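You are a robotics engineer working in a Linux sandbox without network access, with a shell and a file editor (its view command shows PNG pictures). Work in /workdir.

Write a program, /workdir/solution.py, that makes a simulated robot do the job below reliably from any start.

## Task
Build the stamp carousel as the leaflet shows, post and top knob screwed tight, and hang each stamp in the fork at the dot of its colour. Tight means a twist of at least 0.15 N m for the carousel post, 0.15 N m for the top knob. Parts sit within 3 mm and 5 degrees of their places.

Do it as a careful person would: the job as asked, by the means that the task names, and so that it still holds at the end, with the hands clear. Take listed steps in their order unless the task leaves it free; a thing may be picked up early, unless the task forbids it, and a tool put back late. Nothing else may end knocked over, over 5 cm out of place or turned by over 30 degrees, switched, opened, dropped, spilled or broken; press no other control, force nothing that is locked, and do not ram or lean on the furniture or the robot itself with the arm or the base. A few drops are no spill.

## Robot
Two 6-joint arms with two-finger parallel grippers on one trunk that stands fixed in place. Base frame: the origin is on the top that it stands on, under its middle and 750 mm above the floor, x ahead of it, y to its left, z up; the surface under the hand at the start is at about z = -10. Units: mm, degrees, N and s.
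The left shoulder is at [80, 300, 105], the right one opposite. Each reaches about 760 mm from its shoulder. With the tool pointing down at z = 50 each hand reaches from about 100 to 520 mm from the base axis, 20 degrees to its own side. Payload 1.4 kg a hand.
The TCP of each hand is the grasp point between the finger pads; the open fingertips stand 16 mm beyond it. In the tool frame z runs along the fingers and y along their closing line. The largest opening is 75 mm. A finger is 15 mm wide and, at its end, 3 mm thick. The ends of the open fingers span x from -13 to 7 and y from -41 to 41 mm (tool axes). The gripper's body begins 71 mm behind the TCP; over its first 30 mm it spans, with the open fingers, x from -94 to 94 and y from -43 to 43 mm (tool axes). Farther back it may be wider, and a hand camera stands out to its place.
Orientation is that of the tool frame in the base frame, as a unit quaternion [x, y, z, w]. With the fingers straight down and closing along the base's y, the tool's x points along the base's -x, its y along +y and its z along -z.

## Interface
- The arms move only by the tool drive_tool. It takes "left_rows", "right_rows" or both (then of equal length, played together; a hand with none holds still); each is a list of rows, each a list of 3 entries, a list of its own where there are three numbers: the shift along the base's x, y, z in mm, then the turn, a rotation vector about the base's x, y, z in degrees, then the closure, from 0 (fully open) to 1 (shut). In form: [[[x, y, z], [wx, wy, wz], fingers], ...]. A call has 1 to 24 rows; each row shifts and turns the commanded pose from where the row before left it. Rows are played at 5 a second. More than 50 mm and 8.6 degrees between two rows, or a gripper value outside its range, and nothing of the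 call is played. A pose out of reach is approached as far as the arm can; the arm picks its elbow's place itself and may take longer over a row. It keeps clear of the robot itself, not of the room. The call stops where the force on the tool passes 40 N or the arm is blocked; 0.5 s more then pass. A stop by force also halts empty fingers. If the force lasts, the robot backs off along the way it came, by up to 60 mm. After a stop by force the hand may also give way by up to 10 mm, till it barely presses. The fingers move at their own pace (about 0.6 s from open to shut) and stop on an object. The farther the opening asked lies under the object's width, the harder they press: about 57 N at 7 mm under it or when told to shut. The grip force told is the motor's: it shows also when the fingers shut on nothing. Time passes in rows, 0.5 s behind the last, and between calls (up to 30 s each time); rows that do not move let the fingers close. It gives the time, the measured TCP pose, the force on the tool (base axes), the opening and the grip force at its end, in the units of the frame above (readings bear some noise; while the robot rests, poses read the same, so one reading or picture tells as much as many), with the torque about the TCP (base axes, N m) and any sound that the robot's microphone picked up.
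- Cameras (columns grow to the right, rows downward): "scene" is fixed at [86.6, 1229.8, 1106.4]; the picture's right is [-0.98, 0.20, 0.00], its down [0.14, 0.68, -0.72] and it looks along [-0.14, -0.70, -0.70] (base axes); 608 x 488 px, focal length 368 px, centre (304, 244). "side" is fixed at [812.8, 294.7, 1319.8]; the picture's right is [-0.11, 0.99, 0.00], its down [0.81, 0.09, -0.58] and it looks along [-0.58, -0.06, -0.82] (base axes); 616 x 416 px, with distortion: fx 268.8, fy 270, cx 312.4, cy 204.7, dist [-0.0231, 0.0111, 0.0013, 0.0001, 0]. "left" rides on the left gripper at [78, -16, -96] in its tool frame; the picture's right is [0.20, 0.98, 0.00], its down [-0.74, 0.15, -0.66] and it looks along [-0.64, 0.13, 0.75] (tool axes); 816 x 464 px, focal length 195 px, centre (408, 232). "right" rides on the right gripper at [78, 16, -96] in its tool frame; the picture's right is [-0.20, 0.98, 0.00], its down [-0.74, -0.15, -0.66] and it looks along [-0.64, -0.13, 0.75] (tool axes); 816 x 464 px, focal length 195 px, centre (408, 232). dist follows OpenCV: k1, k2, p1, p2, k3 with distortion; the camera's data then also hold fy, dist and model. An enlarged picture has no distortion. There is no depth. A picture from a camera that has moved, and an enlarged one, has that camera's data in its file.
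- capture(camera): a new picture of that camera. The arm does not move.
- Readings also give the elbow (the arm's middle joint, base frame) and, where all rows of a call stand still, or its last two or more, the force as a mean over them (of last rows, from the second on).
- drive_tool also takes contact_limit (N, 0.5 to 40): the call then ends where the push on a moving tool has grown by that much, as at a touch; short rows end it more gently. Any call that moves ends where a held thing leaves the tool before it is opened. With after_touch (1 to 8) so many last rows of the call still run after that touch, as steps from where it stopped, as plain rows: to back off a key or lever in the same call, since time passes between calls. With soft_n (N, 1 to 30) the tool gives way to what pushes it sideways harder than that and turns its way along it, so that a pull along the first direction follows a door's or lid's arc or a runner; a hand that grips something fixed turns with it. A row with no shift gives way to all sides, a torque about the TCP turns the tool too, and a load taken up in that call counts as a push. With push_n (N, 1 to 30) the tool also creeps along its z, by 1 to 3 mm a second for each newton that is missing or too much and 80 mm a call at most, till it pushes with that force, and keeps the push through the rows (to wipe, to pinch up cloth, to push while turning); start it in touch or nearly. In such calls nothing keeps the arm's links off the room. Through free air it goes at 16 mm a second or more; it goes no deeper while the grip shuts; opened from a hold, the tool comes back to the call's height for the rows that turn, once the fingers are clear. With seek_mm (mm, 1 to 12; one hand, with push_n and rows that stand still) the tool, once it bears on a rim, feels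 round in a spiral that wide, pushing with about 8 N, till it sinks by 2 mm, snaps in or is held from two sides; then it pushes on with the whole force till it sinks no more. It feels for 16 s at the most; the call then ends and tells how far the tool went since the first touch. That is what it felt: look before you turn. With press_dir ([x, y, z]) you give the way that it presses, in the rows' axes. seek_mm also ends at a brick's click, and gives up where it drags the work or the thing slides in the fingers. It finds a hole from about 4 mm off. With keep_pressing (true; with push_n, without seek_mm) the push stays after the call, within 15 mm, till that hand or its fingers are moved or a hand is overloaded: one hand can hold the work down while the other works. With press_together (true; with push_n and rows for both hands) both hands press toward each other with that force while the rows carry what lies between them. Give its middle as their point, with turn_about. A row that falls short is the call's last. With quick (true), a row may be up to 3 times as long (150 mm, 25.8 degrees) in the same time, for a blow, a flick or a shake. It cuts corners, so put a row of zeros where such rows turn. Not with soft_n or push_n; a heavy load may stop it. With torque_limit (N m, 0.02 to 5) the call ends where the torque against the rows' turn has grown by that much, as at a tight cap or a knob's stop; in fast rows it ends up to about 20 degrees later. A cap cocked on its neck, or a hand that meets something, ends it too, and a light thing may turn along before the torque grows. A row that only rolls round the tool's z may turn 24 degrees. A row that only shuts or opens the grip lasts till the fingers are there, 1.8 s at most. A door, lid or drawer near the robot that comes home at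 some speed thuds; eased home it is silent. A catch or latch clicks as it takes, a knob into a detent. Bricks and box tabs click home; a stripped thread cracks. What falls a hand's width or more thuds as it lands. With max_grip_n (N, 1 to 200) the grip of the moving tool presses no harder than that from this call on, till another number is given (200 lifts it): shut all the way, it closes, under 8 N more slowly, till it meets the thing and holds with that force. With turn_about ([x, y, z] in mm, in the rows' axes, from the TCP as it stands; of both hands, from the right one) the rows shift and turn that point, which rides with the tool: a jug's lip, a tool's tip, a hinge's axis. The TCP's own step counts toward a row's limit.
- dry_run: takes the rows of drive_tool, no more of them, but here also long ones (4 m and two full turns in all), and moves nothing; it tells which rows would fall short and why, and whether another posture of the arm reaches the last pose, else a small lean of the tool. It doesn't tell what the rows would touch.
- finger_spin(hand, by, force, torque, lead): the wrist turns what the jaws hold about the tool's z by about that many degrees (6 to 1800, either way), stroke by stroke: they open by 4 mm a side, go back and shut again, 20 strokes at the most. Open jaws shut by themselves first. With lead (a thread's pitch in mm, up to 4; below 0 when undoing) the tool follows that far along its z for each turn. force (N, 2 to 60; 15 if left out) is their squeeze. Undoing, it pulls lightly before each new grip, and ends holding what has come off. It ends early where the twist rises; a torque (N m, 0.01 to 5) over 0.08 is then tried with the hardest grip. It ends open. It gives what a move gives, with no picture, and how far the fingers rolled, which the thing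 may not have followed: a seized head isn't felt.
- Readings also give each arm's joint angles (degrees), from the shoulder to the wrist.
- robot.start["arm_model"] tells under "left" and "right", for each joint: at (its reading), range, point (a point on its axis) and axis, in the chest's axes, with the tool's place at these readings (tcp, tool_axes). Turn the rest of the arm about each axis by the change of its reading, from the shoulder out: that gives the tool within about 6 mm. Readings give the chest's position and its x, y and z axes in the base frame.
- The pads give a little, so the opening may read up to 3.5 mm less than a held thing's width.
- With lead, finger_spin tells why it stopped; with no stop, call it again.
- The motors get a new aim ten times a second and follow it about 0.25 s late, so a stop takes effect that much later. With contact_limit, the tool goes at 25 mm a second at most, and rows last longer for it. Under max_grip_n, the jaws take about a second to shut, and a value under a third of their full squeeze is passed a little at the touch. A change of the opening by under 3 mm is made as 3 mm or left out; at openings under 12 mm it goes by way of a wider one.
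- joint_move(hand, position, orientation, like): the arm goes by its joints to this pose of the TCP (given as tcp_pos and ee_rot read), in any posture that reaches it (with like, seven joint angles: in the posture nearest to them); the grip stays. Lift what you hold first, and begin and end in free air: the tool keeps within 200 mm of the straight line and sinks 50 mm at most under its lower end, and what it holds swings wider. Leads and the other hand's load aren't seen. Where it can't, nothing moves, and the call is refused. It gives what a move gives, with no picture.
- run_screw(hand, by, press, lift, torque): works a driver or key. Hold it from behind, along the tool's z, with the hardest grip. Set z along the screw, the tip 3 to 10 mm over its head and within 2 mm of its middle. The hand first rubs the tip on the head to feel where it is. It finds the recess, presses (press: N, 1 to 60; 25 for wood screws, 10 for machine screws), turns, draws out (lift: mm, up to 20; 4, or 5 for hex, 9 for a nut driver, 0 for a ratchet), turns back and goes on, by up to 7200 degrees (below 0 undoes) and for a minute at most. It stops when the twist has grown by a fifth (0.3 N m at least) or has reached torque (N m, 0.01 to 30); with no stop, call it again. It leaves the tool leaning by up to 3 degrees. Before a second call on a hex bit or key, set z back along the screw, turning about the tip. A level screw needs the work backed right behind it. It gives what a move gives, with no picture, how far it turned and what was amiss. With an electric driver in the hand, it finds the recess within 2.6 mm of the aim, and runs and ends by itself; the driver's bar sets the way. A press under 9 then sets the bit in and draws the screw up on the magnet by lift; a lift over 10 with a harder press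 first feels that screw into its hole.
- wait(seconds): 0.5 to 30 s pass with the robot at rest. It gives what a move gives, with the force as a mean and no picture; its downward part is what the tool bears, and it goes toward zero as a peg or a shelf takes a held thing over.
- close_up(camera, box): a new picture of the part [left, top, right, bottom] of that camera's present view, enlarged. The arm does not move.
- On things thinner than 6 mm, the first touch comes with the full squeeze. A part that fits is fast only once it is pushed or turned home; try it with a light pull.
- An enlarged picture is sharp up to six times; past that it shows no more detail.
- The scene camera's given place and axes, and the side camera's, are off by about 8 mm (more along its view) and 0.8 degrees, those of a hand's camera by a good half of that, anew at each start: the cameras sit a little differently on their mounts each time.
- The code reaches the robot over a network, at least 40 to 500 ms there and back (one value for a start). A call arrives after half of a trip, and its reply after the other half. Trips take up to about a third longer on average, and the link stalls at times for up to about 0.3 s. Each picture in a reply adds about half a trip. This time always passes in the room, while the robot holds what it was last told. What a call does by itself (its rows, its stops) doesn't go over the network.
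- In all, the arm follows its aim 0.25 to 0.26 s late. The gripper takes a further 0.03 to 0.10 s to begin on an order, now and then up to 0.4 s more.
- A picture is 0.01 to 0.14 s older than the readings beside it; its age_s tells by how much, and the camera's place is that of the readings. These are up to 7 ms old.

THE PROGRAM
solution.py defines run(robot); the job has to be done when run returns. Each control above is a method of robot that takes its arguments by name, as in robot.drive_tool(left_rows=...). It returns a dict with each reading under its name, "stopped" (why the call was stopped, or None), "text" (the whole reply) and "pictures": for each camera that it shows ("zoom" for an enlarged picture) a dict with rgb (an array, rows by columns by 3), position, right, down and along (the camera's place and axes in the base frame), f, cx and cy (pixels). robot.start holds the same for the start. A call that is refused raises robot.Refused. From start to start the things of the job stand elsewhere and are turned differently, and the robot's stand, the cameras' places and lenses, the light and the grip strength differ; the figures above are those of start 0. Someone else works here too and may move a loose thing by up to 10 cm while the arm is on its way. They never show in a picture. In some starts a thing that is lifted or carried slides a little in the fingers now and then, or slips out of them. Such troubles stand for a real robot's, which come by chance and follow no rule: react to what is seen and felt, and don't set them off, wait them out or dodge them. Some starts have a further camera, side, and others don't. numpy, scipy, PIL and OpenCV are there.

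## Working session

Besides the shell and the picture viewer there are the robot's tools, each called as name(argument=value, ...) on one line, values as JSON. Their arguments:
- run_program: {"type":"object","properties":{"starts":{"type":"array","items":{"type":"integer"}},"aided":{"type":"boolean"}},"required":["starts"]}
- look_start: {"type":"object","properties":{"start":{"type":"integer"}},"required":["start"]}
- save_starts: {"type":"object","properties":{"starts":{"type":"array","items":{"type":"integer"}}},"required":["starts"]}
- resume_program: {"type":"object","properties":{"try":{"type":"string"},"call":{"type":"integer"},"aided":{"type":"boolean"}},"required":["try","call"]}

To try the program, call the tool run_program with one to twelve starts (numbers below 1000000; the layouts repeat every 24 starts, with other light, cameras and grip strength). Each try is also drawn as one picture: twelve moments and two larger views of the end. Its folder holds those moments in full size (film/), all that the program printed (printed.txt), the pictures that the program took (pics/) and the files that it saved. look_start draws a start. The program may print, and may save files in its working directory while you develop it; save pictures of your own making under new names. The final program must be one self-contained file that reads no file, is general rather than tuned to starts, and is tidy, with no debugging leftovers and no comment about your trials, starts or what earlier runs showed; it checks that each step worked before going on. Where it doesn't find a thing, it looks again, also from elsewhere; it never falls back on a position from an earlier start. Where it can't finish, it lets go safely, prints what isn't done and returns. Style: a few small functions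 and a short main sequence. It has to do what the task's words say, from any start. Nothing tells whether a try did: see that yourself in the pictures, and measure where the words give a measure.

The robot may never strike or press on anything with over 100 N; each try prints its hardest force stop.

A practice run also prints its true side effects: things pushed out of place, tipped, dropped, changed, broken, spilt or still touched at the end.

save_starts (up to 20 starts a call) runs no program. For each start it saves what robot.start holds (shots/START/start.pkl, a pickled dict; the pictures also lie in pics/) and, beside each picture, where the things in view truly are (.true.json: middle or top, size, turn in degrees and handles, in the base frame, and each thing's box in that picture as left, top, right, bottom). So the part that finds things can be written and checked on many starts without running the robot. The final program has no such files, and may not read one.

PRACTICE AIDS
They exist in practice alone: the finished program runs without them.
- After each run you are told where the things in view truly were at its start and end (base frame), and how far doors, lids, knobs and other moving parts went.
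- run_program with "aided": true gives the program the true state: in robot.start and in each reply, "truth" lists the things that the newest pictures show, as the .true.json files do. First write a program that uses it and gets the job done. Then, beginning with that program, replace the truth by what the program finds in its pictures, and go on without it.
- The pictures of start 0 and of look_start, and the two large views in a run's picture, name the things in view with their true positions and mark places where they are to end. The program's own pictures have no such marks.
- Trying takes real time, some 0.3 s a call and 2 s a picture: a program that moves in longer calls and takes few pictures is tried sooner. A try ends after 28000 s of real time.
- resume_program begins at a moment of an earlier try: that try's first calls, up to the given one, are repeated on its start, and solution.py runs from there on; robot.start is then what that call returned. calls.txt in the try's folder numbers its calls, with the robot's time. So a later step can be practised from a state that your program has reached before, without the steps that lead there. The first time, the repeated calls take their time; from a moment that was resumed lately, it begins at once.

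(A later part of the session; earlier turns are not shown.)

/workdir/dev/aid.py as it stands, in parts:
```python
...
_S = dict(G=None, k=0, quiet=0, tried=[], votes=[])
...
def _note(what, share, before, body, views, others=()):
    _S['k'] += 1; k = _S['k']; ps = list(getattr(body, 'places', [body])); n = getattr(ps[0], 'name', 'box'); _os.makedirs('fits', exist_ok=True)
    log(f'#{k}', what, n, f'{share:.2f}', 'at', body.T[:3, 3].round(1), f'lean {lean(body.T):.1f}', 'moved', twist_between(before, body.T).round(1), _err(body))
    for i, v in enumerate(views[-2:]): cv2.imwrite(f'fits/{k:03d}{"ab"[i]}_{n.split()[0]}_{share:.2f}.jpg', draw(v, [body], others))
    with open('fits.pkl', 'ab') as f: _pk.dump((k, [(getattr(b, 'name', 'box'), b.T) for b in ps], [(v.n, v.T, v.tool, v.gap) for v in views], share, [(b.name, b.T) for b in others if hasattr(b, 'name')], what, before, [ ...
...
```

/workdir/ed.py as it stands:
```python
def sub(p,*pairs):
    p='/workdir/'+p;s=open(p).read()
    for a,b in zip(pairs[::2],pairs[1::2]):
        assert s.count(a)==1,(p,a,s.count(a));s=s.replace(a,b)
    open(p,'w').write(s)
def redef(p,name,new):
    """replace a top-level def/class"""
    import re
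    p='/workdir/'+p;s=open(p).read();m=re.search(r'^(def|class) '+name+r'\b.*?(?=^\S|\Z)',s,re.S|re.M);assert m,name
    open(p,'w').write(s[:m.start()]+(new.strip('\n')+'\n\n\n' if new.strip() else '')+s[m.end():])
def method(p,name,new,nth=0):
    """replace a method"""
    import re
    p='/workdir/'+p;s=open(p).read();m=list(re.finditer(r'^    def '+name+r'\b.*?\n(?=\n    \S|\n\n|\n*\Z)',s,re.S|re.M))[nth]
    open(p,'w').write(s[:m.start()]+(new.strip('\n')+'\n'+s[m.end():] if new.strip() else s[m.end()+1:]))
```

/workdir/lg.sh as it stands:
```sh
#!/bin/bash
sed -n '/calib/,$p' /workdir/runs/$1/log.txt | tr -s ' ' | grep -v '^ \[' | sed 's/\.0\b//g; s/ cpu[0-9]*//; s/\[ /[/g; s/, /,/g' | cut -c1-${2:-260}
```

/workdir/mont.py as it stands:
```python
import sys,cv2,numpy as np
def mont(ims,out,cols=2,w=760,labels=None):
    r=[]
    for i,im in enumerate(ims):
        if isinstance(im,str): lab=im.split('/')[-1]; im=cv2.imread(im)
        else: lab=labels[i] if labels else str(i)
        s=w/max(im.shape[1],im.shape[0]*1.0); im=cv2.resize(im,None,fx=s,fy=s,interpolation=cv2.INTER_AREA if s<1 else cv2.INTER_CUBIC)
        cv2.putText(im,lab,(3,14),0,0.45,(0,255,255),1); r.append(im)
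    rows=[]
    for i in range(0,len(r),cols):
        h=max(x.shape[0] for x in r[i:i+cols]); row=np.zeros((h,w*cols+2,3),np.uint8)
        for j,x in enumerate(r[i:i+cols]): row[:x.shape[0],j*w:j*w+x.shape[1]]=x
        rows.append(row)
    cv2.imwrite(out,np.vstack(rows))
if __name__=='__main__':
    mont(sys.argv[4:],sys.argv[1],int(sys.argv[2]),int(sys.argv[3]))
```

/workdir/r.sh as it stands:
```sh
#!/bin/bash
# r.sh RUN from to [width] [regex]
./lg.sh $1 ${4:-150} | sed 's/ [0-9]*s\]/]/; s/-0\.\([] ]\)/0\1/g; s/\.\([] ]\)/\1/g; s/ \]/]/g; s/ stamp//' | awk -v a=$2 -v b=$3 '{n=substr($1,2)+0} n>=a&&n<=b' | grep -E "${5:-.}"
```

run_program(starts=[0,3,6,11,20,2,1,9], aided=true)

```text
start 0: the program ran to its end; ended at 1306 s after 426 calls; force stops 0; side effects: none; picture: runs/028_start0/film.png
truly, at the start (base frame, mm): carousel foot middle [300.0, 230.0, 4.0], turned -134.0 degrees; brass collar middle [396.0, 276.0, -4.0], turned 67.0 degrees; red urgent stamp middle [132.0, -27.0, 26.0], turned -108.0 degrees; blue copy stamp middle [209.0, 176.0, 20.0], turned 16.0 degrees; green paid stamp middle [147.0, -95.0, 1.0], turned 121.0 degrees; yellow draft stamp middle [145.0, 152.0, 28.0], turned -140.0 degrees; purple filed stamp middle [126.0, 57.0, 28.0], turned -140.0 degrees; white sent stamp middle [284.0, 25.0, 28.0], turned -124.0 degrees; orange void stamp middle [73.0, 77.0, 28.0], turned -80.0 degrees; black checked stamp middle [280.0, 99.0, 20.0], turned -71.0 degrees; stamp wheel middle [558.0, 337.0, 8.0], turned -140.0 degrees; nylon spacer middle [423.0, 578.0, -5.0], turned -167.0 degrees; carousel post middle [517.0, 150.0, -1.0], turned 77.0 degrees; top knob middle [455.0, 474.0, 3.0], turned 128.0 degrees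; carousel parts board middle [527.0, 346.0, 0.0], turned -140.0 degrees; carousel leaflet middle [522.0, -26.0, 123.0], turned -140.0 degrees
truly, at the end (base frame, mm): carousel foot middle [299.0, 231.0, 4.0], turned -134.0 degrees; brass collar middle [299.0, 232.0, 64.0], turned 61.0 degrees; red urgent stamp middle [132.0, -27.0, 26.0], turned -108.0 degrees; blue copy stamp middle [219.0, 381.0, 20.0], turned 106.0 degrees; green paid stamp middle [147.0, -95.0, 1.0], turned 121.0 degrees; yellow draft stamp middle [257.0, 177.0, 61.0], turned -37.0 degrees; purple filed stamp middle [126.0, 57.0, 28.0], turned -140.0 degrees; white sent stamp middle [284.0, 25.0, 28.0], turned -124.0 degrees; orange void stamp middle [73.0, 77.0, 28.0], turned -80.0 degrees; black checked stamp middle [280.0, 99.0, 20.0], turned -71.0 degrees; stamp wheel middle [300.0, 231.0, 79.0], turned -173.0 degrees; nylon spacer middle [299.0, 231.0, 93.0], turned 150.0 degrees; carousel post middle [299.0, 231.0, 57.0], turned 19.0 degrees; top knob middle [299.0, 231.0, 111.0], turned 83.0 degrees; stamp board middle [174.0, 58.0, -6.0], turned -140.0 degrees; carousel leaflet middle [522.0, -26.0, 123.0], turned -140.0 degrees
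    raise LinAlgError('%d-dimensional array given. Array must be '
            'at least two-dimensional' % a.ndim)
numpy.linalg.LinAlgError: 0-dimensional array given. Array must be at least two-dimensional

start 3: the program ran to its end; ended at 972 s after 320 calls; force stops 0; side effects: none; picture: runs/028_start3/film.png
truly, at the start (base frame, mm): carousel foot middle [395.0, 155.0, 8.0], turned 43.0 degrees; brass collar middle [455.0, 247.0, 0.0], turned -110.0 degrees; red urgent stamp middle [237.0, -94.0, 32.0], turned -125.0 degrees; blue copy stamp middle [284.0, 76.0, 29.0], turned -156.0 degrees; green paid stamp middle [285.0, -130.0, 32.0], turned -107.0 degrees; yellow draft stamp middle [209.0, 71.0, 32.0], turned -132.0 degrees; purple filed stamp middle [166.0, -61.0, 29.0], turned -164.0 degrees; white sent stamp middle [330.0, -64.0, 32.0], turned -55.0 degrees; orange void stamp middle [131.0, 54.0, 30.0], turned -21.0 degrees; black checked stamp middle [290.0, 13.0, 32.0], turned 57.0 degrees; stamp wheel middle [624.0, 292.0, 12.0], turned -134.0 degrees; nylon spacer middle [447.0, 499.0, -1.0], turned -162.0 degrees; carousel post middle [611.0, 154.0, 53.0], turned -134.0 degrees; top knob middle [403.0, 554.0, 7.0], turned -179.0 degrees; carousel parts board middle [593.0, 297.0, 4.0], turned -134.0 degrees; stamp board middle [251.0, -17.0, -2.0], turned -132.0 degrees
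truly, at the end (base frame, mm): carousel foot middle [395.0, 155.0, 8.0], turned 43.0 degrees; red urgent stamp middle [237.0, -94.0, 32.0], turned -125.0 degrees; blue copy stamp middle [284.0, 76.0, 29.0], turned -156.0 degrees; green paid stamp middle [285.0, -130.0, 32.0], turned -107.0 degrees; yellow draft stamp middle [209.0, 71.0, 32.0], turned -132.0 degrees; purple filed stamp middle [166.0, -61.0, 29.0], turned -164.0 degrees; white sent stamp middle [330.0, -64.0, 32.0], turned -55.0 degrees; orange void stamp middle [131.0, 54.0, 30.0], turned -21.0 degrees; black checked stamp middle [290.0, 13.0, 32.0], turned 57.0 degrees; stamp wheel middle [396.0, 155.0, 83.0], turned -149.0 degrees; carousel post middle [395.0, 155.0, 61.0], turned -130.0 degrees; top knob middle [403.0, 554.0, 7.0], turned -179.0 degrees; stamp board middle [251.0, -17.0, -2.0], turned -132.0 degrees; carousel parts board middle [593.0, 298.0, 4.0], turned -134.0 degrees; carousel leaflet middle [604.0, -57.0, 127.0], turned -134.0 degrees; network board middle [411.0, -295.0, -262.0], turned -134.0 degrees
Setback with the spacer: missed the spacer
    raise LinAlgError('%d-dimensional array given. Array must be '
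            'at least two-dimensional' % a.ndim)
numpy.linalg.LinAlgError: 0-dimensional array given. Array must be at least two-dimensional

start 6: the program ran to its end; ended at 1043 s after 396 calls; force stops 0; side effects: none; picture: runs/028_start6/film.png
truly, at the start (base frame, mm): carousel foot middle [381.0, -17.0, 14.0], turned 46.0 degrees; brass collar middle [431.0, 128.0, 11.0], turned 5.0 degrees; red urgent stamp middle [351.0, -245.0, 38.0], turned -94.0 degrees; blue copy stamp middle [297.0, -164.0, 38.0], turned -94.0 degrees; green paid stamp middle [429.0, -240.0, 38.0], turned 102.0 degrees; yellow draft stamp middle [237.0, -160.0, 38.0], turned -94.0 degrees; purple filed stamp middle [301.0, -277.0, 38.0], turned -173.0 degrees; white sent stamp middle [439.0, -182.0, 38.0], turned 97.0 degrees; orange void stamp middle [145.0, -213.0, 30.0], turned 6.0 degrees; black checked stamp middle [344.0, -172.0, 38.0], turned 120.0 degrees; stamp wheel middle [407.0, 271.0, 17.0], turned -97.0 degrees; nylon spacer middle [280.0, 276.0, 13.0], turned -153.0 degrees; carousel post middle [479.0, 154.0, 59.0], turned -97.0 degrees; top knob middle [161.0, 383.0, 12.0], turned -51.0 degrees; carousel parts board middle [379.0, 256.0, 9.0], turned -97.0 degrees; stamp board middle [324.0, -204.0, 4.0], turned -94.0 degrees
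truly, at the end (base frame, mm): carousel foot middle [368.0, 16.0, 14.0], turned -20.0 degrees; brass collar middle [346.0, 105.0, 5.0], turned 40.0 degrees; red urgent stamp middle [351.0, -245.0, 38.0], turned -94.0 degrees; blue copy stamp middle [297.0, -164.0, 38.0], turned -94.0 degrees; green paid stamp middle [429.0, -240.0, 38.0], turned 102.0 degrees; yellow draft stamp middle [237.0, -160.0, 38.0], turned -94.0 degrees; purple filed stamp middle [301.0, -277.0, 38.0], turned -173.0 degrees; white sent stamp middle [439.0, -182.0, 38.0], turned 97.0 degrees; orange void stamp middle [145.0, -213.0, 30.0], turned 6.0 degrees; black checked stamp middle [344.0, -172.0, 38.0], turned 120.0 degrees; stamp wheel middle [407.0, 271.0, 17.0], turned -97.0 degrees; carousel post middle [368.0, 16.0, 67.0], turned 166.0 degrees; top knob middle [161.0, 383.0, 12.0], turned -51.0 degrees; stamp board middle [324.0, -204.0, 4.0], turned -94.0 degrees; carousel parts board middle [379.0, 257.0, 9.0], turned -97.0 degrees; carousel leaflet middle [625.0, -48.0, 133.0], turned -95.0 degrees
Setback with the post: stopped in row 5 (right hand): the held thing left the tool; the commanded pose is now the measured one
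Setback with the post: stopped in row 3 (left hand): the held thing left the tool; the commanded pose is now the measured one
Setback with the post: stopped in row 5 (right hand): the held thing left the tool; the commanded pose is now the measured one
Setback with the collar: the collar is not where it was
    raise LinAlgError('%d-dimensional array given. Array must be '
            'at least two-dimensional' % a.ndim)
numpy.linalg.LinAlgError: 0-dimensional array given. Array must be at least two-dimensional

start 11: the program ran to its end; ended at 957 s after 335 calls; force stops 0; side effects: none; picture: runs/028_start11/film.png
truly, at the start (base frame, mm): carousel foot middle [369.0, 111.0, 7.0], turned 88.0 degrees; brass collar middle [515.0, 137.0, 7.0], turned 25.0 degrees; red urgent stamp middle [161.0, -73.0, 31.0], turned 130.0 degrees; blue copy stamp middle [221.0, 51.0, 31.0], turned 107.0 degrees; green paid stamp middle [216.0, -103.0, 31.0], turned -141.0 degrees; yellow draft stamp middle [163.0, 85.0, 31.0], turned -141.0 degrees; purple filed stamp middle [120.0, -29.0, 31.0], turned 94.0 degrees; white sent stamp middle [256.0, -63.0, 31.0], turned -14.0 degrees; orange void stamp middle [31.0, 127.0, 23.0], turned -17.0 degrees; black checked stamp middle [238.0, -9.0, 31.0], turned -141.0 degrees; stamp wheel middle [581.0, 258.0, 11.0], turned -141.0 degrees; nylon spacer middle [499.0, 491.0, -2.0], turned 52.0 degrees; carousel post middle [566.0, 53.0, 2.0], turned 130.0 degrees; top knob middle [498.0, 376.0, 14.0], turned 102.0 degrees; carousel parts board middle [551.0, 267.0, 3.0], turned -141.0 degrees; carousel leaflet middle [546.0, -98.0, 126.0], turned -142.0 degrees
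truly, at the end (base frame, mm): carousel foot middle [369.0, 112.0, 7.0], turned 87.0 degrees; red urgent stamp middle [161.0, -73.0, 31.0], turned 130.0 degrees; blue copy stamp middle [221.0, 51.0, 31.0], turned 107.0 degrees; green paid stamp middle [216.0, -103.0, 31.0], turned -141.0 degrees; yellow draft stamp middle [163.0, 85.0, 31.0], turned -141.0 degrees; purple filed stamp middle [120.0, -29.0, 31.0], turned 94.0 degrees; white sent stamp middle [256.0, -63.0, 31.0], turned -14.0 degrees; orange void stamp middle [31.0, 127.0, 23.0], turned -17.0 degrees; black checked stamp middle [238.0, -9.0, 31.0], turned -141.0 degrees; stamp wheel middle [369.0, 112.0, 82.0], turned -165.0 degrees; nylon spacer middle [369.0, 111.0, 96.0], turned 21.0 degrees; carousel post middle [369.0, 112.0, 60.0], turned 25.0 degrees; top knob middle [532.0, 326.0, 14.0], turned 101.0 degrees; carousel parts board middle [551.0, 267.0, 3.0], turned -141.0 degrees; stamp board middle [189.0, -9.0, -3.0], turned -141.0 degrees; carousel leaflet middle [546.0, -100.0, 126.0], turned -142.0 degrees
Setback with the knob: the knob is not where it was
    raise LinAlgError('%d-dimensional array given. Array must be '
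            'at least two-dimensional' % a.ndim)
numpy.linalg.LinAlgError: 0-dimensional array given. Array must be at least two-dimensional

start 20: the program ran to its end; ended at 1427 s after 482 calls; force stops 0; side effects: none; picture: runs/028_start20/film.png
truly, at the start (base frame, mm): carousel foot middle [304.0, 177.0, 9.0], turned 140.0 degrees; brass collar middle [384.0, 295.0, 8.0], turned 73.0 degrees; red urgent stamp middle [163.0, -37.0, 33.0], turned -10.0 degrees; blue copy stamp middle [182.0, 78.0, 33.0], turned -137.0 degrees; green paid stamp middle [207.0, -62.0, 33.0], turned -137.0 degrees; yellow draft stamp middle [141.0, 122.0, 33.0], turned -137.0 degrees; purple filed stamp middle [85.0, -45.0, 6.0], turned -21.0 degrees; white sent stamp middle [298.0, 24.0, 31.0], turned -172.0 degrees; orange void stamp middle [-46.0, 160.0, 25.0], turned -24.0 degrees; black checked stamp middle [250.0, 117.0, 11.0], turned -12.0 degrees; stamp wheel middle [536.0, 307.0, 12.0], turned -136.0 degrees; nylon spacer middle [457.0, 509.0, 0.0], turned -118.0 degrees; carousel post middle [518.0, 170.0, 54.0], turned -136.0 degrees; top knob middle [503.0, 447.0, 15.0], turned -127.0 degrees; carousel parts board middle [505.0, 313.0, 4.0], turned -136.0 degrees; carousel leaflet middle [531.0, -29.0, 127.0], turned -139.0 degrees
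truly, at the end (base frame, mm): carousel foot middle [303.0, 177.0, 9.0], turned 135.0 degrees; red urgent stamp middle [163.0, -37.0, 33.0], turned -10.0 degrees; blue copy stamp middle [182.0, 78.0, 33.0], turned -137.0 degrees; green paid stamp middle [207.0, -62.0, 33.0], turned -137.0 degrees; yellow draft stamp middle [261.0, 122.0, 66.0], turned -36.0 degrees; purple filed stamp middle [85.0, -45.0, 6.0], turned -21.0 degrees; white sent stamp middle [298.0, 24.0, 31.0], turned -172.0 degrees; orange void stamp middle [-46.0, 160.0, 25.0], turned -24.0 degrees; black checked stamp middle [241.0, 341.0, 25.0], turned -114.0 degrees; stamp wheel middle [303.0, 177.0, 83.0], turned -172.0 degrees; nylon spacer middle [303.0, 177.0, 98.0], turned 153.0 degrees; carousel post middle [303.0, 177.0, 62.0], turned -156.0 degrees; top knob middle [303.0, 177.0, 116.0], turned -175.0 degrees; stamp board middle [174.0, 30.0, -1.0], turned -137.0 degrees; carousel leaflet middle [531.0, -29.0, 127.0], turned -139.0 degrees; carousel parts board middle [505.0, 314.0, 4.0], turned -136.0 degrees
Setback with the knob: out of reach
    raise LinAlgError('%d-dimensional array given. Array must be '
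            'at least two-dimensional' % a.ndim)
numpy.linalg.LinAlgError: 0-dimensional array given. Array must be at least two-dimensional

start 2: the program ran to its end; ended at 2008 s after 599 calls; force stops 0; side effects: none; picture: runs/028_start2/film.png
truly, at the start (base frame, mm): carousel foot middle [408.0, -111.0, 6.0], turned 75.0 degrees; brass collar middle [408.0, -2.0, -2.0], turned 70.0 degrees; red urgent stamp middle [402.0, -340.0, 30.0], turned -86.0 degrees; blue copy stamp middle [346.0, -268.0, 30.0], turned -112.0 degrees; green paid stamp middle [462.0, -336.0, 30.0], turned -86.0 degrees; yellow draft stamp middle [277.0, -272.0, 30.0], turned -86.0 degrees; purple filed stamp middle [386.0, -414.0, 4.0], turned 46.0 degrees; white sent stamp middle [457.0, -260.0, 30.0], turned -86.0 degrees; orange void stamp middle [174.0, -396.0, 22.0], turned -151.0 degrees; black checked stamp middle [397.0, -264.0, 30.0], turned -86.0 degrees; stamp wheel middle [374.0, 170.0, 10.0], turned -86.0 degrees; nylon spacer middle [77.0, 155.0, -3.0], turned -94.0 degrees; carousel post middle [507.0, 32.0, 1.0], turned -20.0 degrees; top knob middle [167.0, 253.0, 5.0], turned 65.0 degrees; stamp board middle [369.0, -304.0, -4.0], turned -86.0 degrees; carousel parts board middle [349.0, 151.0, 2.0], turned -86.0 degrees
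truly, at the end (base frame, mm): carousel foot middle [407.0, -110.0, 6.0], turned 73.0 degrees; red urgent stamp middle [402.0, -340.0, 30.0], turned -86.0 degrees; blue copy stamp middle [346.0, -268.0, 30.0], turned -112.0 degrees; green paid stamp middle [462.0, -336.0, 30.0], turned -86.0 degrees; yellow draft stamp middle [463.0, -149.0, 63.0], turned 58.0 degrees; purple filed stamp middle [386.0, -414.0, 4.0], turned 46.0 degrees; white sent stamp middle [457.0, -260.0, 30.0], turned -86.0 degrees; orange void stamp middle [174.0, -396.0, 22.0], turned -151.0 degrees; black checked stamp middle [397.0, -264.0, 30.0], turned -86.0 degrees; stamp wheel middle [406.0, -110.0, 81.0], turned -79.0 degrees; nylon spacer middle [406.0, -110.0, 95.0], turned -96.0 degrees; carousel post middle [407.0, -110.0, 59.0], turned 131.0 degrees; top knob middle [407.0, -110.0, 113.0], turned -57.0 degrees; carousel leaflet middle [643.0, -50.0, 125.0], turned -87.0 degrees; stamp board middle [369.0, -304.0, -4.0], turned -86.0 degrees; carousel parts board middle [349.0, 151.0, 2.0], turned -86.0 degrees
Setback with the wheel: the wheel does not go down
    raise LinAlgError('%d-dimensional array given. Array must be '
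            'at least two-dimensional' % a.ndim)
numpy.linalg.LinAlgError: 0-dimensional array given. Array must be at least two-dimensional

start 1: the program ran to its end; ended at 1122 s after 403 calls; force stops 0; side effects: none; picture: runs/028_start1/film.png
truly, at the start (base frame, mm): carousel foot middle [357.0, -140.0, 11.0], turned -115.0 degrees; brass collar middle [341.0, 1.0, 10.0], turned -71.0 degrees; red urgent stamp middle [336.0, -393.0, 35.0], turned -90.0 degrees; blue copy stamp middle [325.0, -250.0, 27.0], turned -171.0 degrees; green paid stamp middle [396.0, -393.0, 35.0], turned -90.0 degrees; yellow draft stamp middle [216.0, -316.0, 35.0], turned -90.0 degrees; purple filed stamp middle [276.0, -393.0, 35.0], turned -90.0 degrees; white sent stamp middle [410.0, -262.0, 27.0], turned -18.0 degrees; orange void stamp middle [226.0, -454.0, 27.0], turned -13.0 degrees; black checked stamp middle [347.0, -342.0, 35.0], turned 19.0 degrees; stamp wheel middle [344.0, 118.0, 14.0], turned -90.0 degrees; nylon spacer middle [70.0, 120.0, 1.0], turned -112.0 degrees; carousel post middle [470.0, 61.0, 8.0], turned -21.0 degrees; top knob middle [122.0, 187.0, 9.0], turned -3.0 degrees; stamp board middle [306.0, -355.0, 1.0], turned -90.0 degrees; carousel parts board middle [318.0, 100.0, 6.0], turned -90.0 degrees
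truly, at the end (base frame, mm): carousel foot middle [357.0, -140.0, 11.0], turned -115.0 degrees; brass collar middle [357.0, -140.0, 70.0], turned -84.0 degrees; red urgent stamp middle [336.0, -393.0, 35.0], turned -90.0 degrees; blue copy stamp middle [185.0, -176.0, 27.0], turned -166.0 degrees; green paid stamp middle [396.0, -393.0, 35.0], turned -90.0 degrees; yellow draft stamp middle [216.0, -316.0, 35.0], turned -90.0 degrees; purple filed stamp middle [276.0, -393.0, 35.0], turned -90.0 degrees; white sent stamp middle [410.0, -262.0, 27.0], turned -18.0 degrees; orange void stamp middle [226.0, -454.0, 27.0], turned -13.0 degrees; black checked stamp middle [347.0, -342.0, 35.0], turned 19.0 degrees; stamp wheel middle [357.0, -140.0, 85.0], turned -120.0 degrees; nylon spacer middle [357.0, -140.0, 99.0], turned 159.0 degrees; carousel post middle [357.0, -140.0, 63.0], turned 89.0 degrees; top knob middle [424.0, -139.0, 93.0], turned -108.0 degrees; carousel parts board middle [318.0, 100.0, 6.0], turned -90.0 degrees; carousel leaflet middle [597.0, -146.0, 129.0], turned -90.0 degrees
truly, parts that move: brown postal box left bottom flap turns from 90 (shut) to 0 (open) degrees: 0 at the start, 0 to 0 on the way, 0 at the end; brown postal box right bottom flap turns from 90 (shut) to 0 (open) degrees: -0 at the start, -0 to -0 on the way, -0 at the end; brown postal box back bottom flap turns from 90 (shut) to 0 (open) degrees: 0 at the start, 0 to 0 on the way, 0 at the end
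Setback with the knob: missed the knob
    raise LinAlgError('%d-dimensional array given. Array must be '
            'at least two-dimensional' % a.ndim)
numpy.linalg.LinAlgError: 0-dimensional array given. Array must be at least two-dimensional

start 9: the program ran to its end; ended at 1386 s after 455 calls; force stops 0; side effects: none; picture: runs/028_start9/film.png
truly, at the start (base frame, mm): carousel foot middle [393.0, 160.0, 5.0], turned -148.0 degrees; brass collar middle [506.0, 178.0, -3.0], turned 87.0 degrees; red urgent stamp middle [204.0, -50.0, 29.0], turned 143.0 degrees; blue copy stamp middle [301.0, 112.0, 21.0], turned 152.0 degrees; green paid stamp middle [271.0, -105.0, 29.0], turned 58.0 degrees; yellow draft stamp middle [222.0, 97.0, 29.0], turned -141.0 degrees; purple filed stamp middle [183.0, 12.0, 29.0], turned 26.0 degrees; white sent stamp middle [337.0, 61.0, 21.0], turned 120.0 degrees; orange void stamp middle [54.0, 145.0, 21.0], turned 4.0 degrees; black checked stamp middle [250.0, 38.0, 29.0], turned -176.0 degrees; stamp wheel middle [653.0, 278.0, 9.0], turned -138.0 degrees; nylon spacer middle [548.0, 497.0, -4.0], turned 13.0 degrees; carousel post middle [574.0, 121.0, 0.0], turned 48.0 degrees; top knob middle [596.0, 417.0, 12.0], turned -136.0 degrees; carousel parts board middle [622.0, 285.0, 1.0], turned -138.0 degrees; stamp board middle [250.0, 4.0, -5.0], turned -141.0 degrees
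truly, at the end (base frame, mm): carousel foot middle [392.0, 160.0, 5.0], turned -148.0 degrees; brass collar middle [392.0, 160.0, 65.0], turned 78.0 degrees; red urgent stamp middle [204.0, -50.0, 29.0], turned 143.0 degrees; blue copy stamp middle [217.0, 201.0, 21.0], turned -180.0 degrees; green paid stamp middle [271.0, -105.0, 29.0], turned 58.0 degrees; yellow draft stamp middle [362.0, 99.0, 62.0], turned -25.0 degrees; purple filed stamp middle [183.0, 12.0, 29.0], turned 26.0 degrees; white sent stamp middle [277.0, 291.0, 21.0], turned 166.0 degrees; black checked stamp middle [250.0, 38.0, 29.0], turned -176.0 degrees; stamp wheel middle [392.0, 160.0, 80.0], turned -160.0 degrees; nylon spacer middle [392.0, 160.0, 94.0], turned -43.0 degrees; carousel post middle [392.0, 160.0, 58.0], turned 127.0 degrees; top knob middle [392.0, 160.0, 113.0], turned -171.0 degrees; stamp board middle [250.0, 4.0, -5.0], turned -141.0 degrees; carousel leaflet middle [596.0, -87.0, 124.0], turned -141.0 degrees; carousel parts board middle [622.0, 285.0, 1.0], turned -138.0 degrees
    raise LinAlgError('%d-dimensional array given. Array must be '
            'at least two-dimensional' % a.ndim)
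numpy.linalg.LinAlgError: 0-dimensional array given. Array must be at least two-dimensional
```

```bash
cd /workdir; for s in 0 3 6 11 20 2 1 9; do echo == $s; grep -E '^  File' runs/028_start$s/log.txt | awk '{print $NF}' | tr '\n' ' '; echo; grep -E 'TROUBLE' runs/028_start$s/log.txt | cut -c1-220; done
```

```text
== 0
_assert_stacked_square run run build attempt <lambda> _f install <lambda> _f check_seat <lambda> _f _note twist_between inv inv _assert_stacked_square 
== 3
_assert_stacked_square run run build attempt <lambda> _f recover inspect <lambda> _f check_seat <lambda> _f _note twist_between inv inv _assert_stacked_square 
[308 957s cpu63] TROUBLE missed the spacer ['build', 'attempt', 'install', 'stack_on', 'fetch', 'pick', 'clasp']
== 6
_assert_stacked_square run run build attempt <lambda> _f recover inspect <lambda> _f check_seat <lambda> _f _note twist_between inv inv _assert_stacked_square 
[247 678s cpu68] TROUBLE stopped in row 5 (right hand): the held thing left the tool; the commanded pose is now the measured one ['build', 'attempt', 'install', 'screw', 'through', 'follow', 'drive']
[295 805s cpu69] TROUBLE stopped in row 3 (left hand): the held thing left the tool; the commanded pose is now the measured one ['run', 'build', 'attempt', 'install', 'screw', 'grip', 'drive']
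[348 950s cpu71] TROUBLE stopped in row 5 (right hand): the held thing left the tool; the commanded pose is now the measured one ['build', 'attempt', 'install', 'screw', 'through', 'follow', 'drive']
[385 1028s cpu72] TROUBLE the collar is not where it was ['install', 'stack_on', 'fetch', 'pick', 'clasp', 'reach_for', 'refit']
== 11
_assert_stacked_square run run build attempt <lambda> _f recover inspect <lambda> _f check_seat <lambda> _f _note twist_between inv inv _assert_stacked_square 
[328 949s cpu73] TROUBLE the knob is not where it was ['install', 'stack_on', 'fetch', 'pick', 'clasp', 'reach_for', 'refit']
== 20
_assert_stacked_square run run build attempt <lambda> _f install <lambda> _f check_seat <lambda> _f _note twist_between inv inv _assert_stacked_square 
[428 1303s cpu96] TROUBLE out of reach ['build', 'attempt', 'install', 'screw', 'release', 'grip', 'drive']
[431 1307s cpu97] TROUBLE out of reach ['attempt', 'recover', 'free_hand', 'line', 'through', 'follow', 'aims']
== 2
_assert_stacked_square run run build attempt <lambda> _f install <lambda> _f check_seat <lambda> _f _note twist_between inv inv _assert_stacked_square 
[337 1116s cpu88] TROUBLE the wheel does not go down ['run', 'run', 'build', 'attempt', 'install', 'stack_on']
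== 1
_assert_stacked_square run run build attempt <lambda> _f recover inspect <lambda> _f check_seat <lambda> _f _note twist_between inv inv _assert_stacked_square 
[388 1100s cpu75] TROUBLE missed the knob ['run', 'run', 'build', 'attempt', 'install', 'screw']
== 9
_assert_stacked_square run run build attempt <lambda> _f install <lambda> _f check_seat <lambda> _f _note twist_between inv inv _assert_stacked_square 
```

```bash
cd /workdir && python3 - <<'E'
from ed import *
sub('dev/aid.py', "    _S['k'] += 1; k = _S['k']; ps", "    before = body.T if before is None else before\n    _S['k'] += 1; k = _S['k']; ps")
E
./r.sh 028_start3 296 312 170; echo; ./r.sh 028_start6 195 250 170
```

```text
[296] rock lower [407.4 153.1 110.8] [-2 0.8 -1.6 0.3 0.8 0.1] [2 -1 -2] 27.5
[297] rock lower [407 153.2 101.5] [-2.4 0.9 -2.3 0.6 1 0.1] [1 -1 -2] 27.5
[298] rock lower [406.9 153.1 99.2] [-2.5 0.8 4.8 0.1 0 0.1] [1 -1 0] 27.5
[301] #70 refit_stack wheel 0.88 at [413.4 153 77.1] lean 0.2 moved [-2.2 1.1 0.1 0 -0.9 0.1] err [-6 2 -2] y-1 t0
[301] DONE install wheel:[396,155,83] y-149 t0
[301] BEGIN install spacer
[301] grasp fetch left 24 30 cost 22
[303] #71 refit spacer 0.95 at [468.6 492.9 -2.5] lean 0.5 moved [-7.4 -3 5.3 -0.3 -0.3 0] err [-4 -1 -3] y0 t0
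[303] #72 refit spacer 0.95 at [468.4 492.8 -2.3] lean 0.2 moved [-0.2 -0.1 0.2 -0.2 -0.1 0] err [-4 -1 -3] y0 t0
[305] rock settle [455.6 485 38.4] [0.2 -0.5 -1.3 0.1 0.2 0.1] [2 2 1] 39.4
[307] rock settle [463.4 491.6 16.3] [-1.3 0.8 0.7 -0.1 0.1 0.1] [2 1 -1] 39.4
[308] TROUBLE missed the spacer ['build','attempt','install','stack_on','fetch','pick','clasp']
[308] BEGIN recover spacer

[197] rock screw [383.6 -23.7 65] [0.2 -0.8 -2.4 -0.3 0.6 -0.1] [5 4 1] 29.9
[202] rock screw [383.3 -23.3 65] [0 -0.4 -1.9 0.1 0.2 0] [1 0 0] 29.9
[207] rock screw [384 -23 66.3] [0.7 -0.2 -0.2 0 -0.2 0] [4 3 1] 29.7
[214] rock screw [382.1 -22.3 65.7] [-1.2 0.6 -0.4 -0.2 0.1 -0.1] [-1 1 0] 30.1
[223] rock screw [383.8 -23.6 66.8] [0.5 -0.7 1 0.1 0.1 0.2] [3 3 1] 30.1
[234] rock screw [382.8 -24 63.7] [-0.6 -1.1 -2.1 -0.3 0.4 0.1] [3 1 0] 30.1
[245] rock screw [383.7 -22.7 67.6] [0.4 0.1 1.8 0.1 -0.1 0.2] [2 1 0] 30.2
[247] TEXT drive_tool stopped in row 5 (right hand): the held thing left the tool; the commanded pose is now the measured one
[247] TROUBLE stopped in row 5 (right hand): the held thing left the tool; the commanded pose is now the measured one ['build','attempt','install','screw','through',
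[247] BEGIN recover post
```

```bash
cd /workdir && cat dev/off.py dev/tq.py; ./r.sh 028_start6 150 197 170
```

```text
import sys,glob,pickle,os,json,time
sys.path.insert(0,'/workdir');sys.path.insert(0,'/workdir/dev')
for f in sorted(glob.glob('/workdir/src/*.py')): exec(compile(open(f).read(),f,'exec'))
from mont import mont
np.set_printoptions(precision=2,suppress=True,linewidth=220)
def oldlog(n): return pickle.load(open(sorted(glob.glob(f'/workdir/runs/{n}*'))[-1]+'/log.pkl','rb'))
class Fake:
    def __init__(s,l):
        n=l['cam'];s.l=l;s.start={n+'_tcp_pos':l['p'],n+'_ee_rot':Rotation.from_matrix(l['R']).as_quat(),n+'_finger_gap':l['gap']}
    def capture(s,camera): return {'pictures':{camera:s.l}}
def oldview(l): return View(Arm(Fake(l),l['cam']))
def draw(v,bodies=(),others=(),mask=True,im=None,col=(0,255,0)):
    im=(255*(v.image[:,:,::-1]/255)**.75).astype(np.uint8).copy() if im is None else im
    if mask: im[cv2.morphologyEx(v.free,cv2.MORPH_GRADIENT,np.ones((2,2),np.uint8))>0]=(255,0,255)
    for b in bodies:
        for u in v.project(v.edges(b,[*bodies,*others])[0]): cv2.circle(im,tuple((u*16).astype(int)),14,col,-1,cv2.LINE_AA,4)
    return im
def records(run):
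    d=sorted(glob.glob(f'/workdir/runs/{run}'))[-1];R=[]
    with open(d+'/rec.pkl','rb') as f:
        while 1:
            try:R.append(pickle.load(f))
            except EOFError:break
    files=[f for f in sorted(glob.glob(d+'/pics/*.png'),key=lambda f:int(os.path.basename(f).split('_')[0]))]
    shots=[p for n,name,kw,r in R[1:] for p in r['pictures'].values()]
    for p,f in zip(shots,files[len(files)-len(shots):]):p['file']=f
    for k,p in R[0][3]['pictures'].items():p['file']=d+f'/pics/000_{k}.png'
    return R
def withrgb(r): return dict(r,pictures={k:dict(p,rgb=cv2.imread(p['file'])[:,:,::-1].copy()) for k,p in r['pictures'].items()})
def tp(r,n):return pose(r[n+'_tcp_pos'],Rotation.from_quat(r[n+'_ee_rot']).as_rotvec(degrees=True))
def cp(p):return pose(p['position'],Rotation.from_matrix(np.array([p['right'],p['down'],p['along']]).T).as_rotvec(degrees=True))
def truths(R):
    T={}
    for n,name,kw,r in R:
        for t in r.get('truth') or []:
            if 'centre' in t and t['centre'][2]>-50:T.setdefault(t['name'],t)
    return T
class Stills:
    """serves the recorded pictures of one standstill"""
    def __init__(s,R): s.start=withrgb(R[0][3])
    def capture(s,camera): return withrgb(s.now[0][1])
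    def close_up(s,camera,box): return withrgb(min([x for x in s.now if 'box' in x[0]],key=lambda x:abs(np.array(x[0]['box'])-box).sum())[1]) if len(s.now)>1 else {'pictures':{'zoom':s.capture(camera)['pictures'][camera]}}
def refine_shape(make,p0,sigma,items,reaches=(2,1.5,1,.7,.5,.5,.4)):
    """items: [views, T, spread, others]"""
    p=np.array(p0,float);sigma=np.array(sigma,float)
    for mm in reaches:
        H=np.diag(1/sigma**2);g=H@(p0-p);sh=[]
        for it in items:
            views,T,spread,others=it;b=make(p);b.T=T;sh.append(fit([b],views,spread,others,reach=max(mm,.5))[0]);T=it[1]=b.T;rows=[]
            for v in views:
                step=max(6/v.scale(T[:3,3]),norm(b.bounds[1]-b.bounds[0])/150)*1.0137;eye=apply(inv(T),v.eye)
                P,A=joined(b.edges(eye,step));ok=v.shows(apply(T,P),[b,*others]);Pw=apply(T,P)[ok];Aw=A[ok]@T[:3,:3].T
                px=np.clip(mm*v.scale(T[:3,3]),2,30);off,clear,J=v.match(Pw,Aw,T[:3,3],px);uv,nn=v.trace(Pw,Aw);K=[]
                for i in range(len(p)):
                    P2=joined(make(p+1e-4*np.eye(len(p))[i]).edges(eye,step))[0]
                    K.append(((v.project(apply(T,P2)[ok])-uv)*nn).sum(1)*1e4 if len(P2)==len(P) else 0*off)
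                w=np.sqrt(clear/(px/4)**2/(1+(off/(px/4))**2)/6);rows.append(w[:,None]*np.c_[J,np.array(K).T,off])
            M=np.vstack(rows);M=M.T@M;M[:6,:6]+=np.diag(1/np.square(spread,dtype=float));S=M[6:,6:]-M[6:,:6]@np.linalg.solve(M[:6,:6],M[:6,6:])
            H+=S[:-1,:-1];g+=S[:-1,-1]
        p+=np.linalg.solve(H,g)*1.3
    print('shape',p,'+-',np.sqrt(np.diag(inv(H))),'share',np.mean(sh).round(2),len(sh));return p
def loadall(f):
    R=[]
    with open(f,'rb') as g:
        while 1:
            try:R.append(pickle.load(g))
            except EOFError:return R
class FixedArm:
    def __init__(s,pic,T,tool,gap):s.robot=s;s.name='x';s.balance=1;s.pic=pic;s.motors=s.play=None;s.gap=gap;s.camera=inv(tool)@T;s.t=tool
    def capture(s,camera):return {'pictures':{'x':s.pic}}
    def tool_at(s,*a):return s.t
_RC={}
def view_of(run,n,T,tool,gap):
    if run not in _RC:_RC[run]={x[0]:x[3] for x in records(run)}
    return View(FixedArm(list(withrgb(_RC[run][n])['pictures'].values())[0],T,tool,gap))
def fits_of(runs,name,minshare=0):
    for run in runs:
        for k,bodies,views,share,others in loadall(sorted(glob.glob(f'/workdir/runs/{run}'))[-1]+'/fits.pkl'):
            for n,T in bodies:
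                if n.endswith(name) and share>=minshare:
                    P=make_parts();O=[]
                    for m,U in others+bodies:
                        if m in P and m!=n:P[m].T=U;O.append(P[m])
                    yield run,k,[view_of(run,*v) for v in views[-2:]],T,O
def crop(v,b,im,m=1.25):
    u=v.project(apply(b.T,grid(*b.bounds.T)));c=(u.min(0)+u.max(0))/2;h=int(np.ptp(u,axis=0).max()/2*m)
    return cv2.getRectSubPix(im,(2*h,2*h),tuple(map(float,c)))
def replay_survey(run):
    """calibrated whole views of a recorded survey (cached)"""
    cache=f'/workdir/runs/{run}/survey.pkl';R=records(run);rob=Stills(R);cell=Cell(rob);P=cell.parts
    if not os.path.exists(cache):
        stands=[];out=[]
        for n,name,kw,r in R[1:]:
            if name=='capture':stands.append([])
            if r['pictures'] and stands:stands[-1].append((kw,r,n))
        for arm in cell.arms:
            n=arm.name;M=inv(tp(R[0][3],n))@cp(R[0][3]['pictures'][n]);fing=None;S=[];VV=[]
            for st in [s for s in stands if s[0][0]['camera']==n][:9]:
                st=[x for x in st if x[2]<st[0][2]+4]+[(R[st[0][2]-1][2],R[st[0][2]-1][3],0)]*(R[st[0][2]-1][1]=='close_up')
                rob.now=st;m=joints(inv(arm.nominal_mount)@cp(list(st[-1][1]['pictures'].values())[0])@inv(M));arm.play=np.clip(m-arm.motors,-1,1);arm.motors=m
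                if fing is None:fing=sight_fingers(arm);calibrate(arm,fing,[],[])
                v=View(arm);VV.append(v);v.n=st[0][2]
                S+=filter(None,[sight_landmark(arm,v,b,sp) for b,sp in((P['wheel'],spot_wheel),(P['foot'],spot_foot))])
                v.state=(joints(inv(arm.nominal_mount)@cp(st[0][1]['pictures'][n])@inv(M)),arm.play)
                calibrate(arm,fing,S,[b for b in(P['wheel'],P['foot']) if b.T is not None and n=='left'])
            for v in VV:v.locate();out.append((v.n,v.T,v.tool,v.gap))
            print(run,n,[(s.body.name[0],twist_between(s.body.T,arm.tool_at(*s.state)@arm.camera@s.seen)[2].round(1)) for s in S])
        pickle.dump((out,P['wheel'].T,P['foot'].T),open(cache,'wb'))
    out,P['wheel'].T,P['foot'].T=pickle.load(open(cache,'rb'));T=truths(R);f,w=T['carousel foot'],T['stamp wheel']
    a=wrap(bearing(P['wheel'].T[:3,3]-P['foot'].T[:3,3])-bearing(np.subtract(w['centre'],f['centre'])))
    G=turned(EZ,a,P['foot'].T[:3,3])@pose(-np.array([*f['centre'][:2],f['foot_top_z'][0]]))
    for t in T.values():t['at']=apply(G,t['centre']);t['turn']=t['yaw']+a
    views=[view_of(run,*v) for v in out]
    for v,o in zip(views,out):v.arm.name=list(_RC[run][o[0]]['pictures'])[0]
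    for arm in cell.arms:
        V=[v for v in views if v.arm.name==arm.name]
        if V:arm.balance=130/np.ma.median(colours_at(V,apply(P['wheel'].T,circle(4*EZ,56,9)[0])),(0,1)).filled(130)
        for v in V:v.image*=arm.balance
    _RC.clear();return cell,views,T
def zooms(run,name):
    D=pickle.load(open(f'/workdir/runs/{run}/out.pkl','rb'));V=[]
    for n,arm,v in D['views']:
        if n==name:V.append(view_of(run,*v));V[-1].image*=D['balance'][arm];V[-1].arm.name=arm
    t=D['truth'].get(name)
    if t:
        t['at']=apply(D['G'],t['centre']);t['T']=D['G']@turned(EZ,t['yaw'],(*t['centre'][:2],t['foot_top_z'][0]))
    return V,t
def revive(s, robot=None, made=None):
    made = {} if made is None else made
    if isinstance(s, tuple) and len(s) == 4 and isinstance(s[0], str) and s[0] == 'obj':
        if s[2] not in made:
            o = made[s[2]] = object.__new__(globals()[s[1]]); vars(o).update(revive(s[3], robot, made))
            if s[1] == 'Arm': o.robot = robot
            if getattr(o,'name','') in make_parts():
                keep={k:vars(o)[k] for k in('T','in_hand','mounted') if k in vars(o)};o.__dict__=dict(vars(make_parts()[o.name]),**keep)
        return made[s[2]]
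    if isinstance(s, list): return [revive(x, robot, made) for x in s]
    if isinstance(s, dict): return {k: revive(v, robot, made) for k, v in s.items()}
    return s
def states(run): return loadall(f'/workdir/runs/{run}/states.pkl')
def notes(run): return {x[0]:x for x in loadall(f'/workdir/runs/{run}/fits.pkl')}
def note_view(run,x):
    v=view_of(run,*x[2][-1]);v.image*=x[7][-1];v.n=x[2][-1][0];return v
from off import *
for run in sys.argv[1:]:
    D=loadall(f'runs/{run}/drives.pkl');R={x[0]:x for x in records(run)};s=run;prev=0
    for d in D:
        if 'screw' in d['by'] and 'follow' in d['by'] and d['gap']<R[d['n']][3][d['arm']+'_finger_gap']+1 and R[d['n']][3][d['arm']+'_finger_force']>3:
            if d['n']>prev+12:s+='\n  '+d['arm']
            f=R[d['n']][3][d['arm']+'_finger_force'];prev=d['n'];s+=f" {'*' if f>25 else ''}{d['T'][2]*100:.0f}"
    print(s)
[150] #65 measure_load post 0.69 at [385.7 -19.6 44.4] lean 0.4 moved [-0.1 -0.4 0.3 -0.1 -0.2 -0.1] err [0 2 2] y0 t1
[152] rock settle [379 -14 86.9] [-0.8 -0.3 2.6 -0.2 0 -0.2] [-3 3 -2] 15.3
[153] rock settle [379.1 -13.5 81.7] [-0.8 0.2 -2.6 0.2 0 0.1] [-2 2 -4] 15.3
[154] rock settle [379.7 -12.6 83.4] [-0.2 1.1 -0.9 0.2 0.1 0.1] [2 -3 0] 15.3
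[155] #66 refit_stack foot 0.78 at [383 -18.6 1] lean 0.6 moved [-0.7 -1.2 0 -0.1 -0.1 0] err [-1 1 1] y-0 t0
[156] rock lower [378.5 -15.1 79.3] [-0.6 -0.2 2.9 -0.3 0.1 0] [1 -1 -1] 15.3
[157] rock lower [380.2 -15.1 71.7] [1.1 -0.3 -0.6 0 0.1 0.1] [5 -6 2] 15.3
[158] rock lower [380 -15.3 71.2] [0.9 -0.4 6.6 -1 -0.5 -0.2] [-4 4 -1] 15.3
[160] grasp screw right 32 150 cost -8
[163] #67 refit_stack foot 0.78 at [381.6 -19.2 1.1] lean 1.4 moved [-1.3 -0.7 0.1 -0.5 -0.5 0] err [-2 1 1] y-0 t0
[164] rock settle [400.7 -54.9 128.9] [-0.6 -0.3 -2.4 -0.1 0.1 -0.1] [-1 0 -1] 31.9
[166] rock settle [382.5 -23 71.9] [-0.9 -0.1 2.1 -0.2 -0.1 0.2] [2 1 0] 31.9
[167] rock settle [383.7 -22.5 69.2] [0.4 0.3 -0.6 -0.2 0 -0.1] [1 1 1] 31.9
[172] rock screw [382 -24 68.3] [-1.3 -1.2 -1.1 -0.2 0.2 0.1] [-6 -4 -3] 29.7
[177] rock screw [384.8 -22.2 68.9] [1.5 0.6 -0.1 0 0 0.1] [6 3 2] 29.7
[182] rock screw [383.3 -22.5 67] [-0.1 0.3 -1.6 0 0.2 0.2] [0 0 -1] 29.5
[187] rock screw [382.8 -22.7 67.6] [-0.5 0.1 -0.5 -0.1 0.2 0.1] [2 2 1] 29.7
[192] rock screw [383 -24.8 64.1] [-0.4 -1.9 -3.7 -0.2 0.7 -0.1] [1 1 -1] 29.7
[197] rock screw [383.6 -23.7 65] [0.2 -0.8 -2.4 -0.3 0.6 -0.1] [5 4 1] 29.9
```

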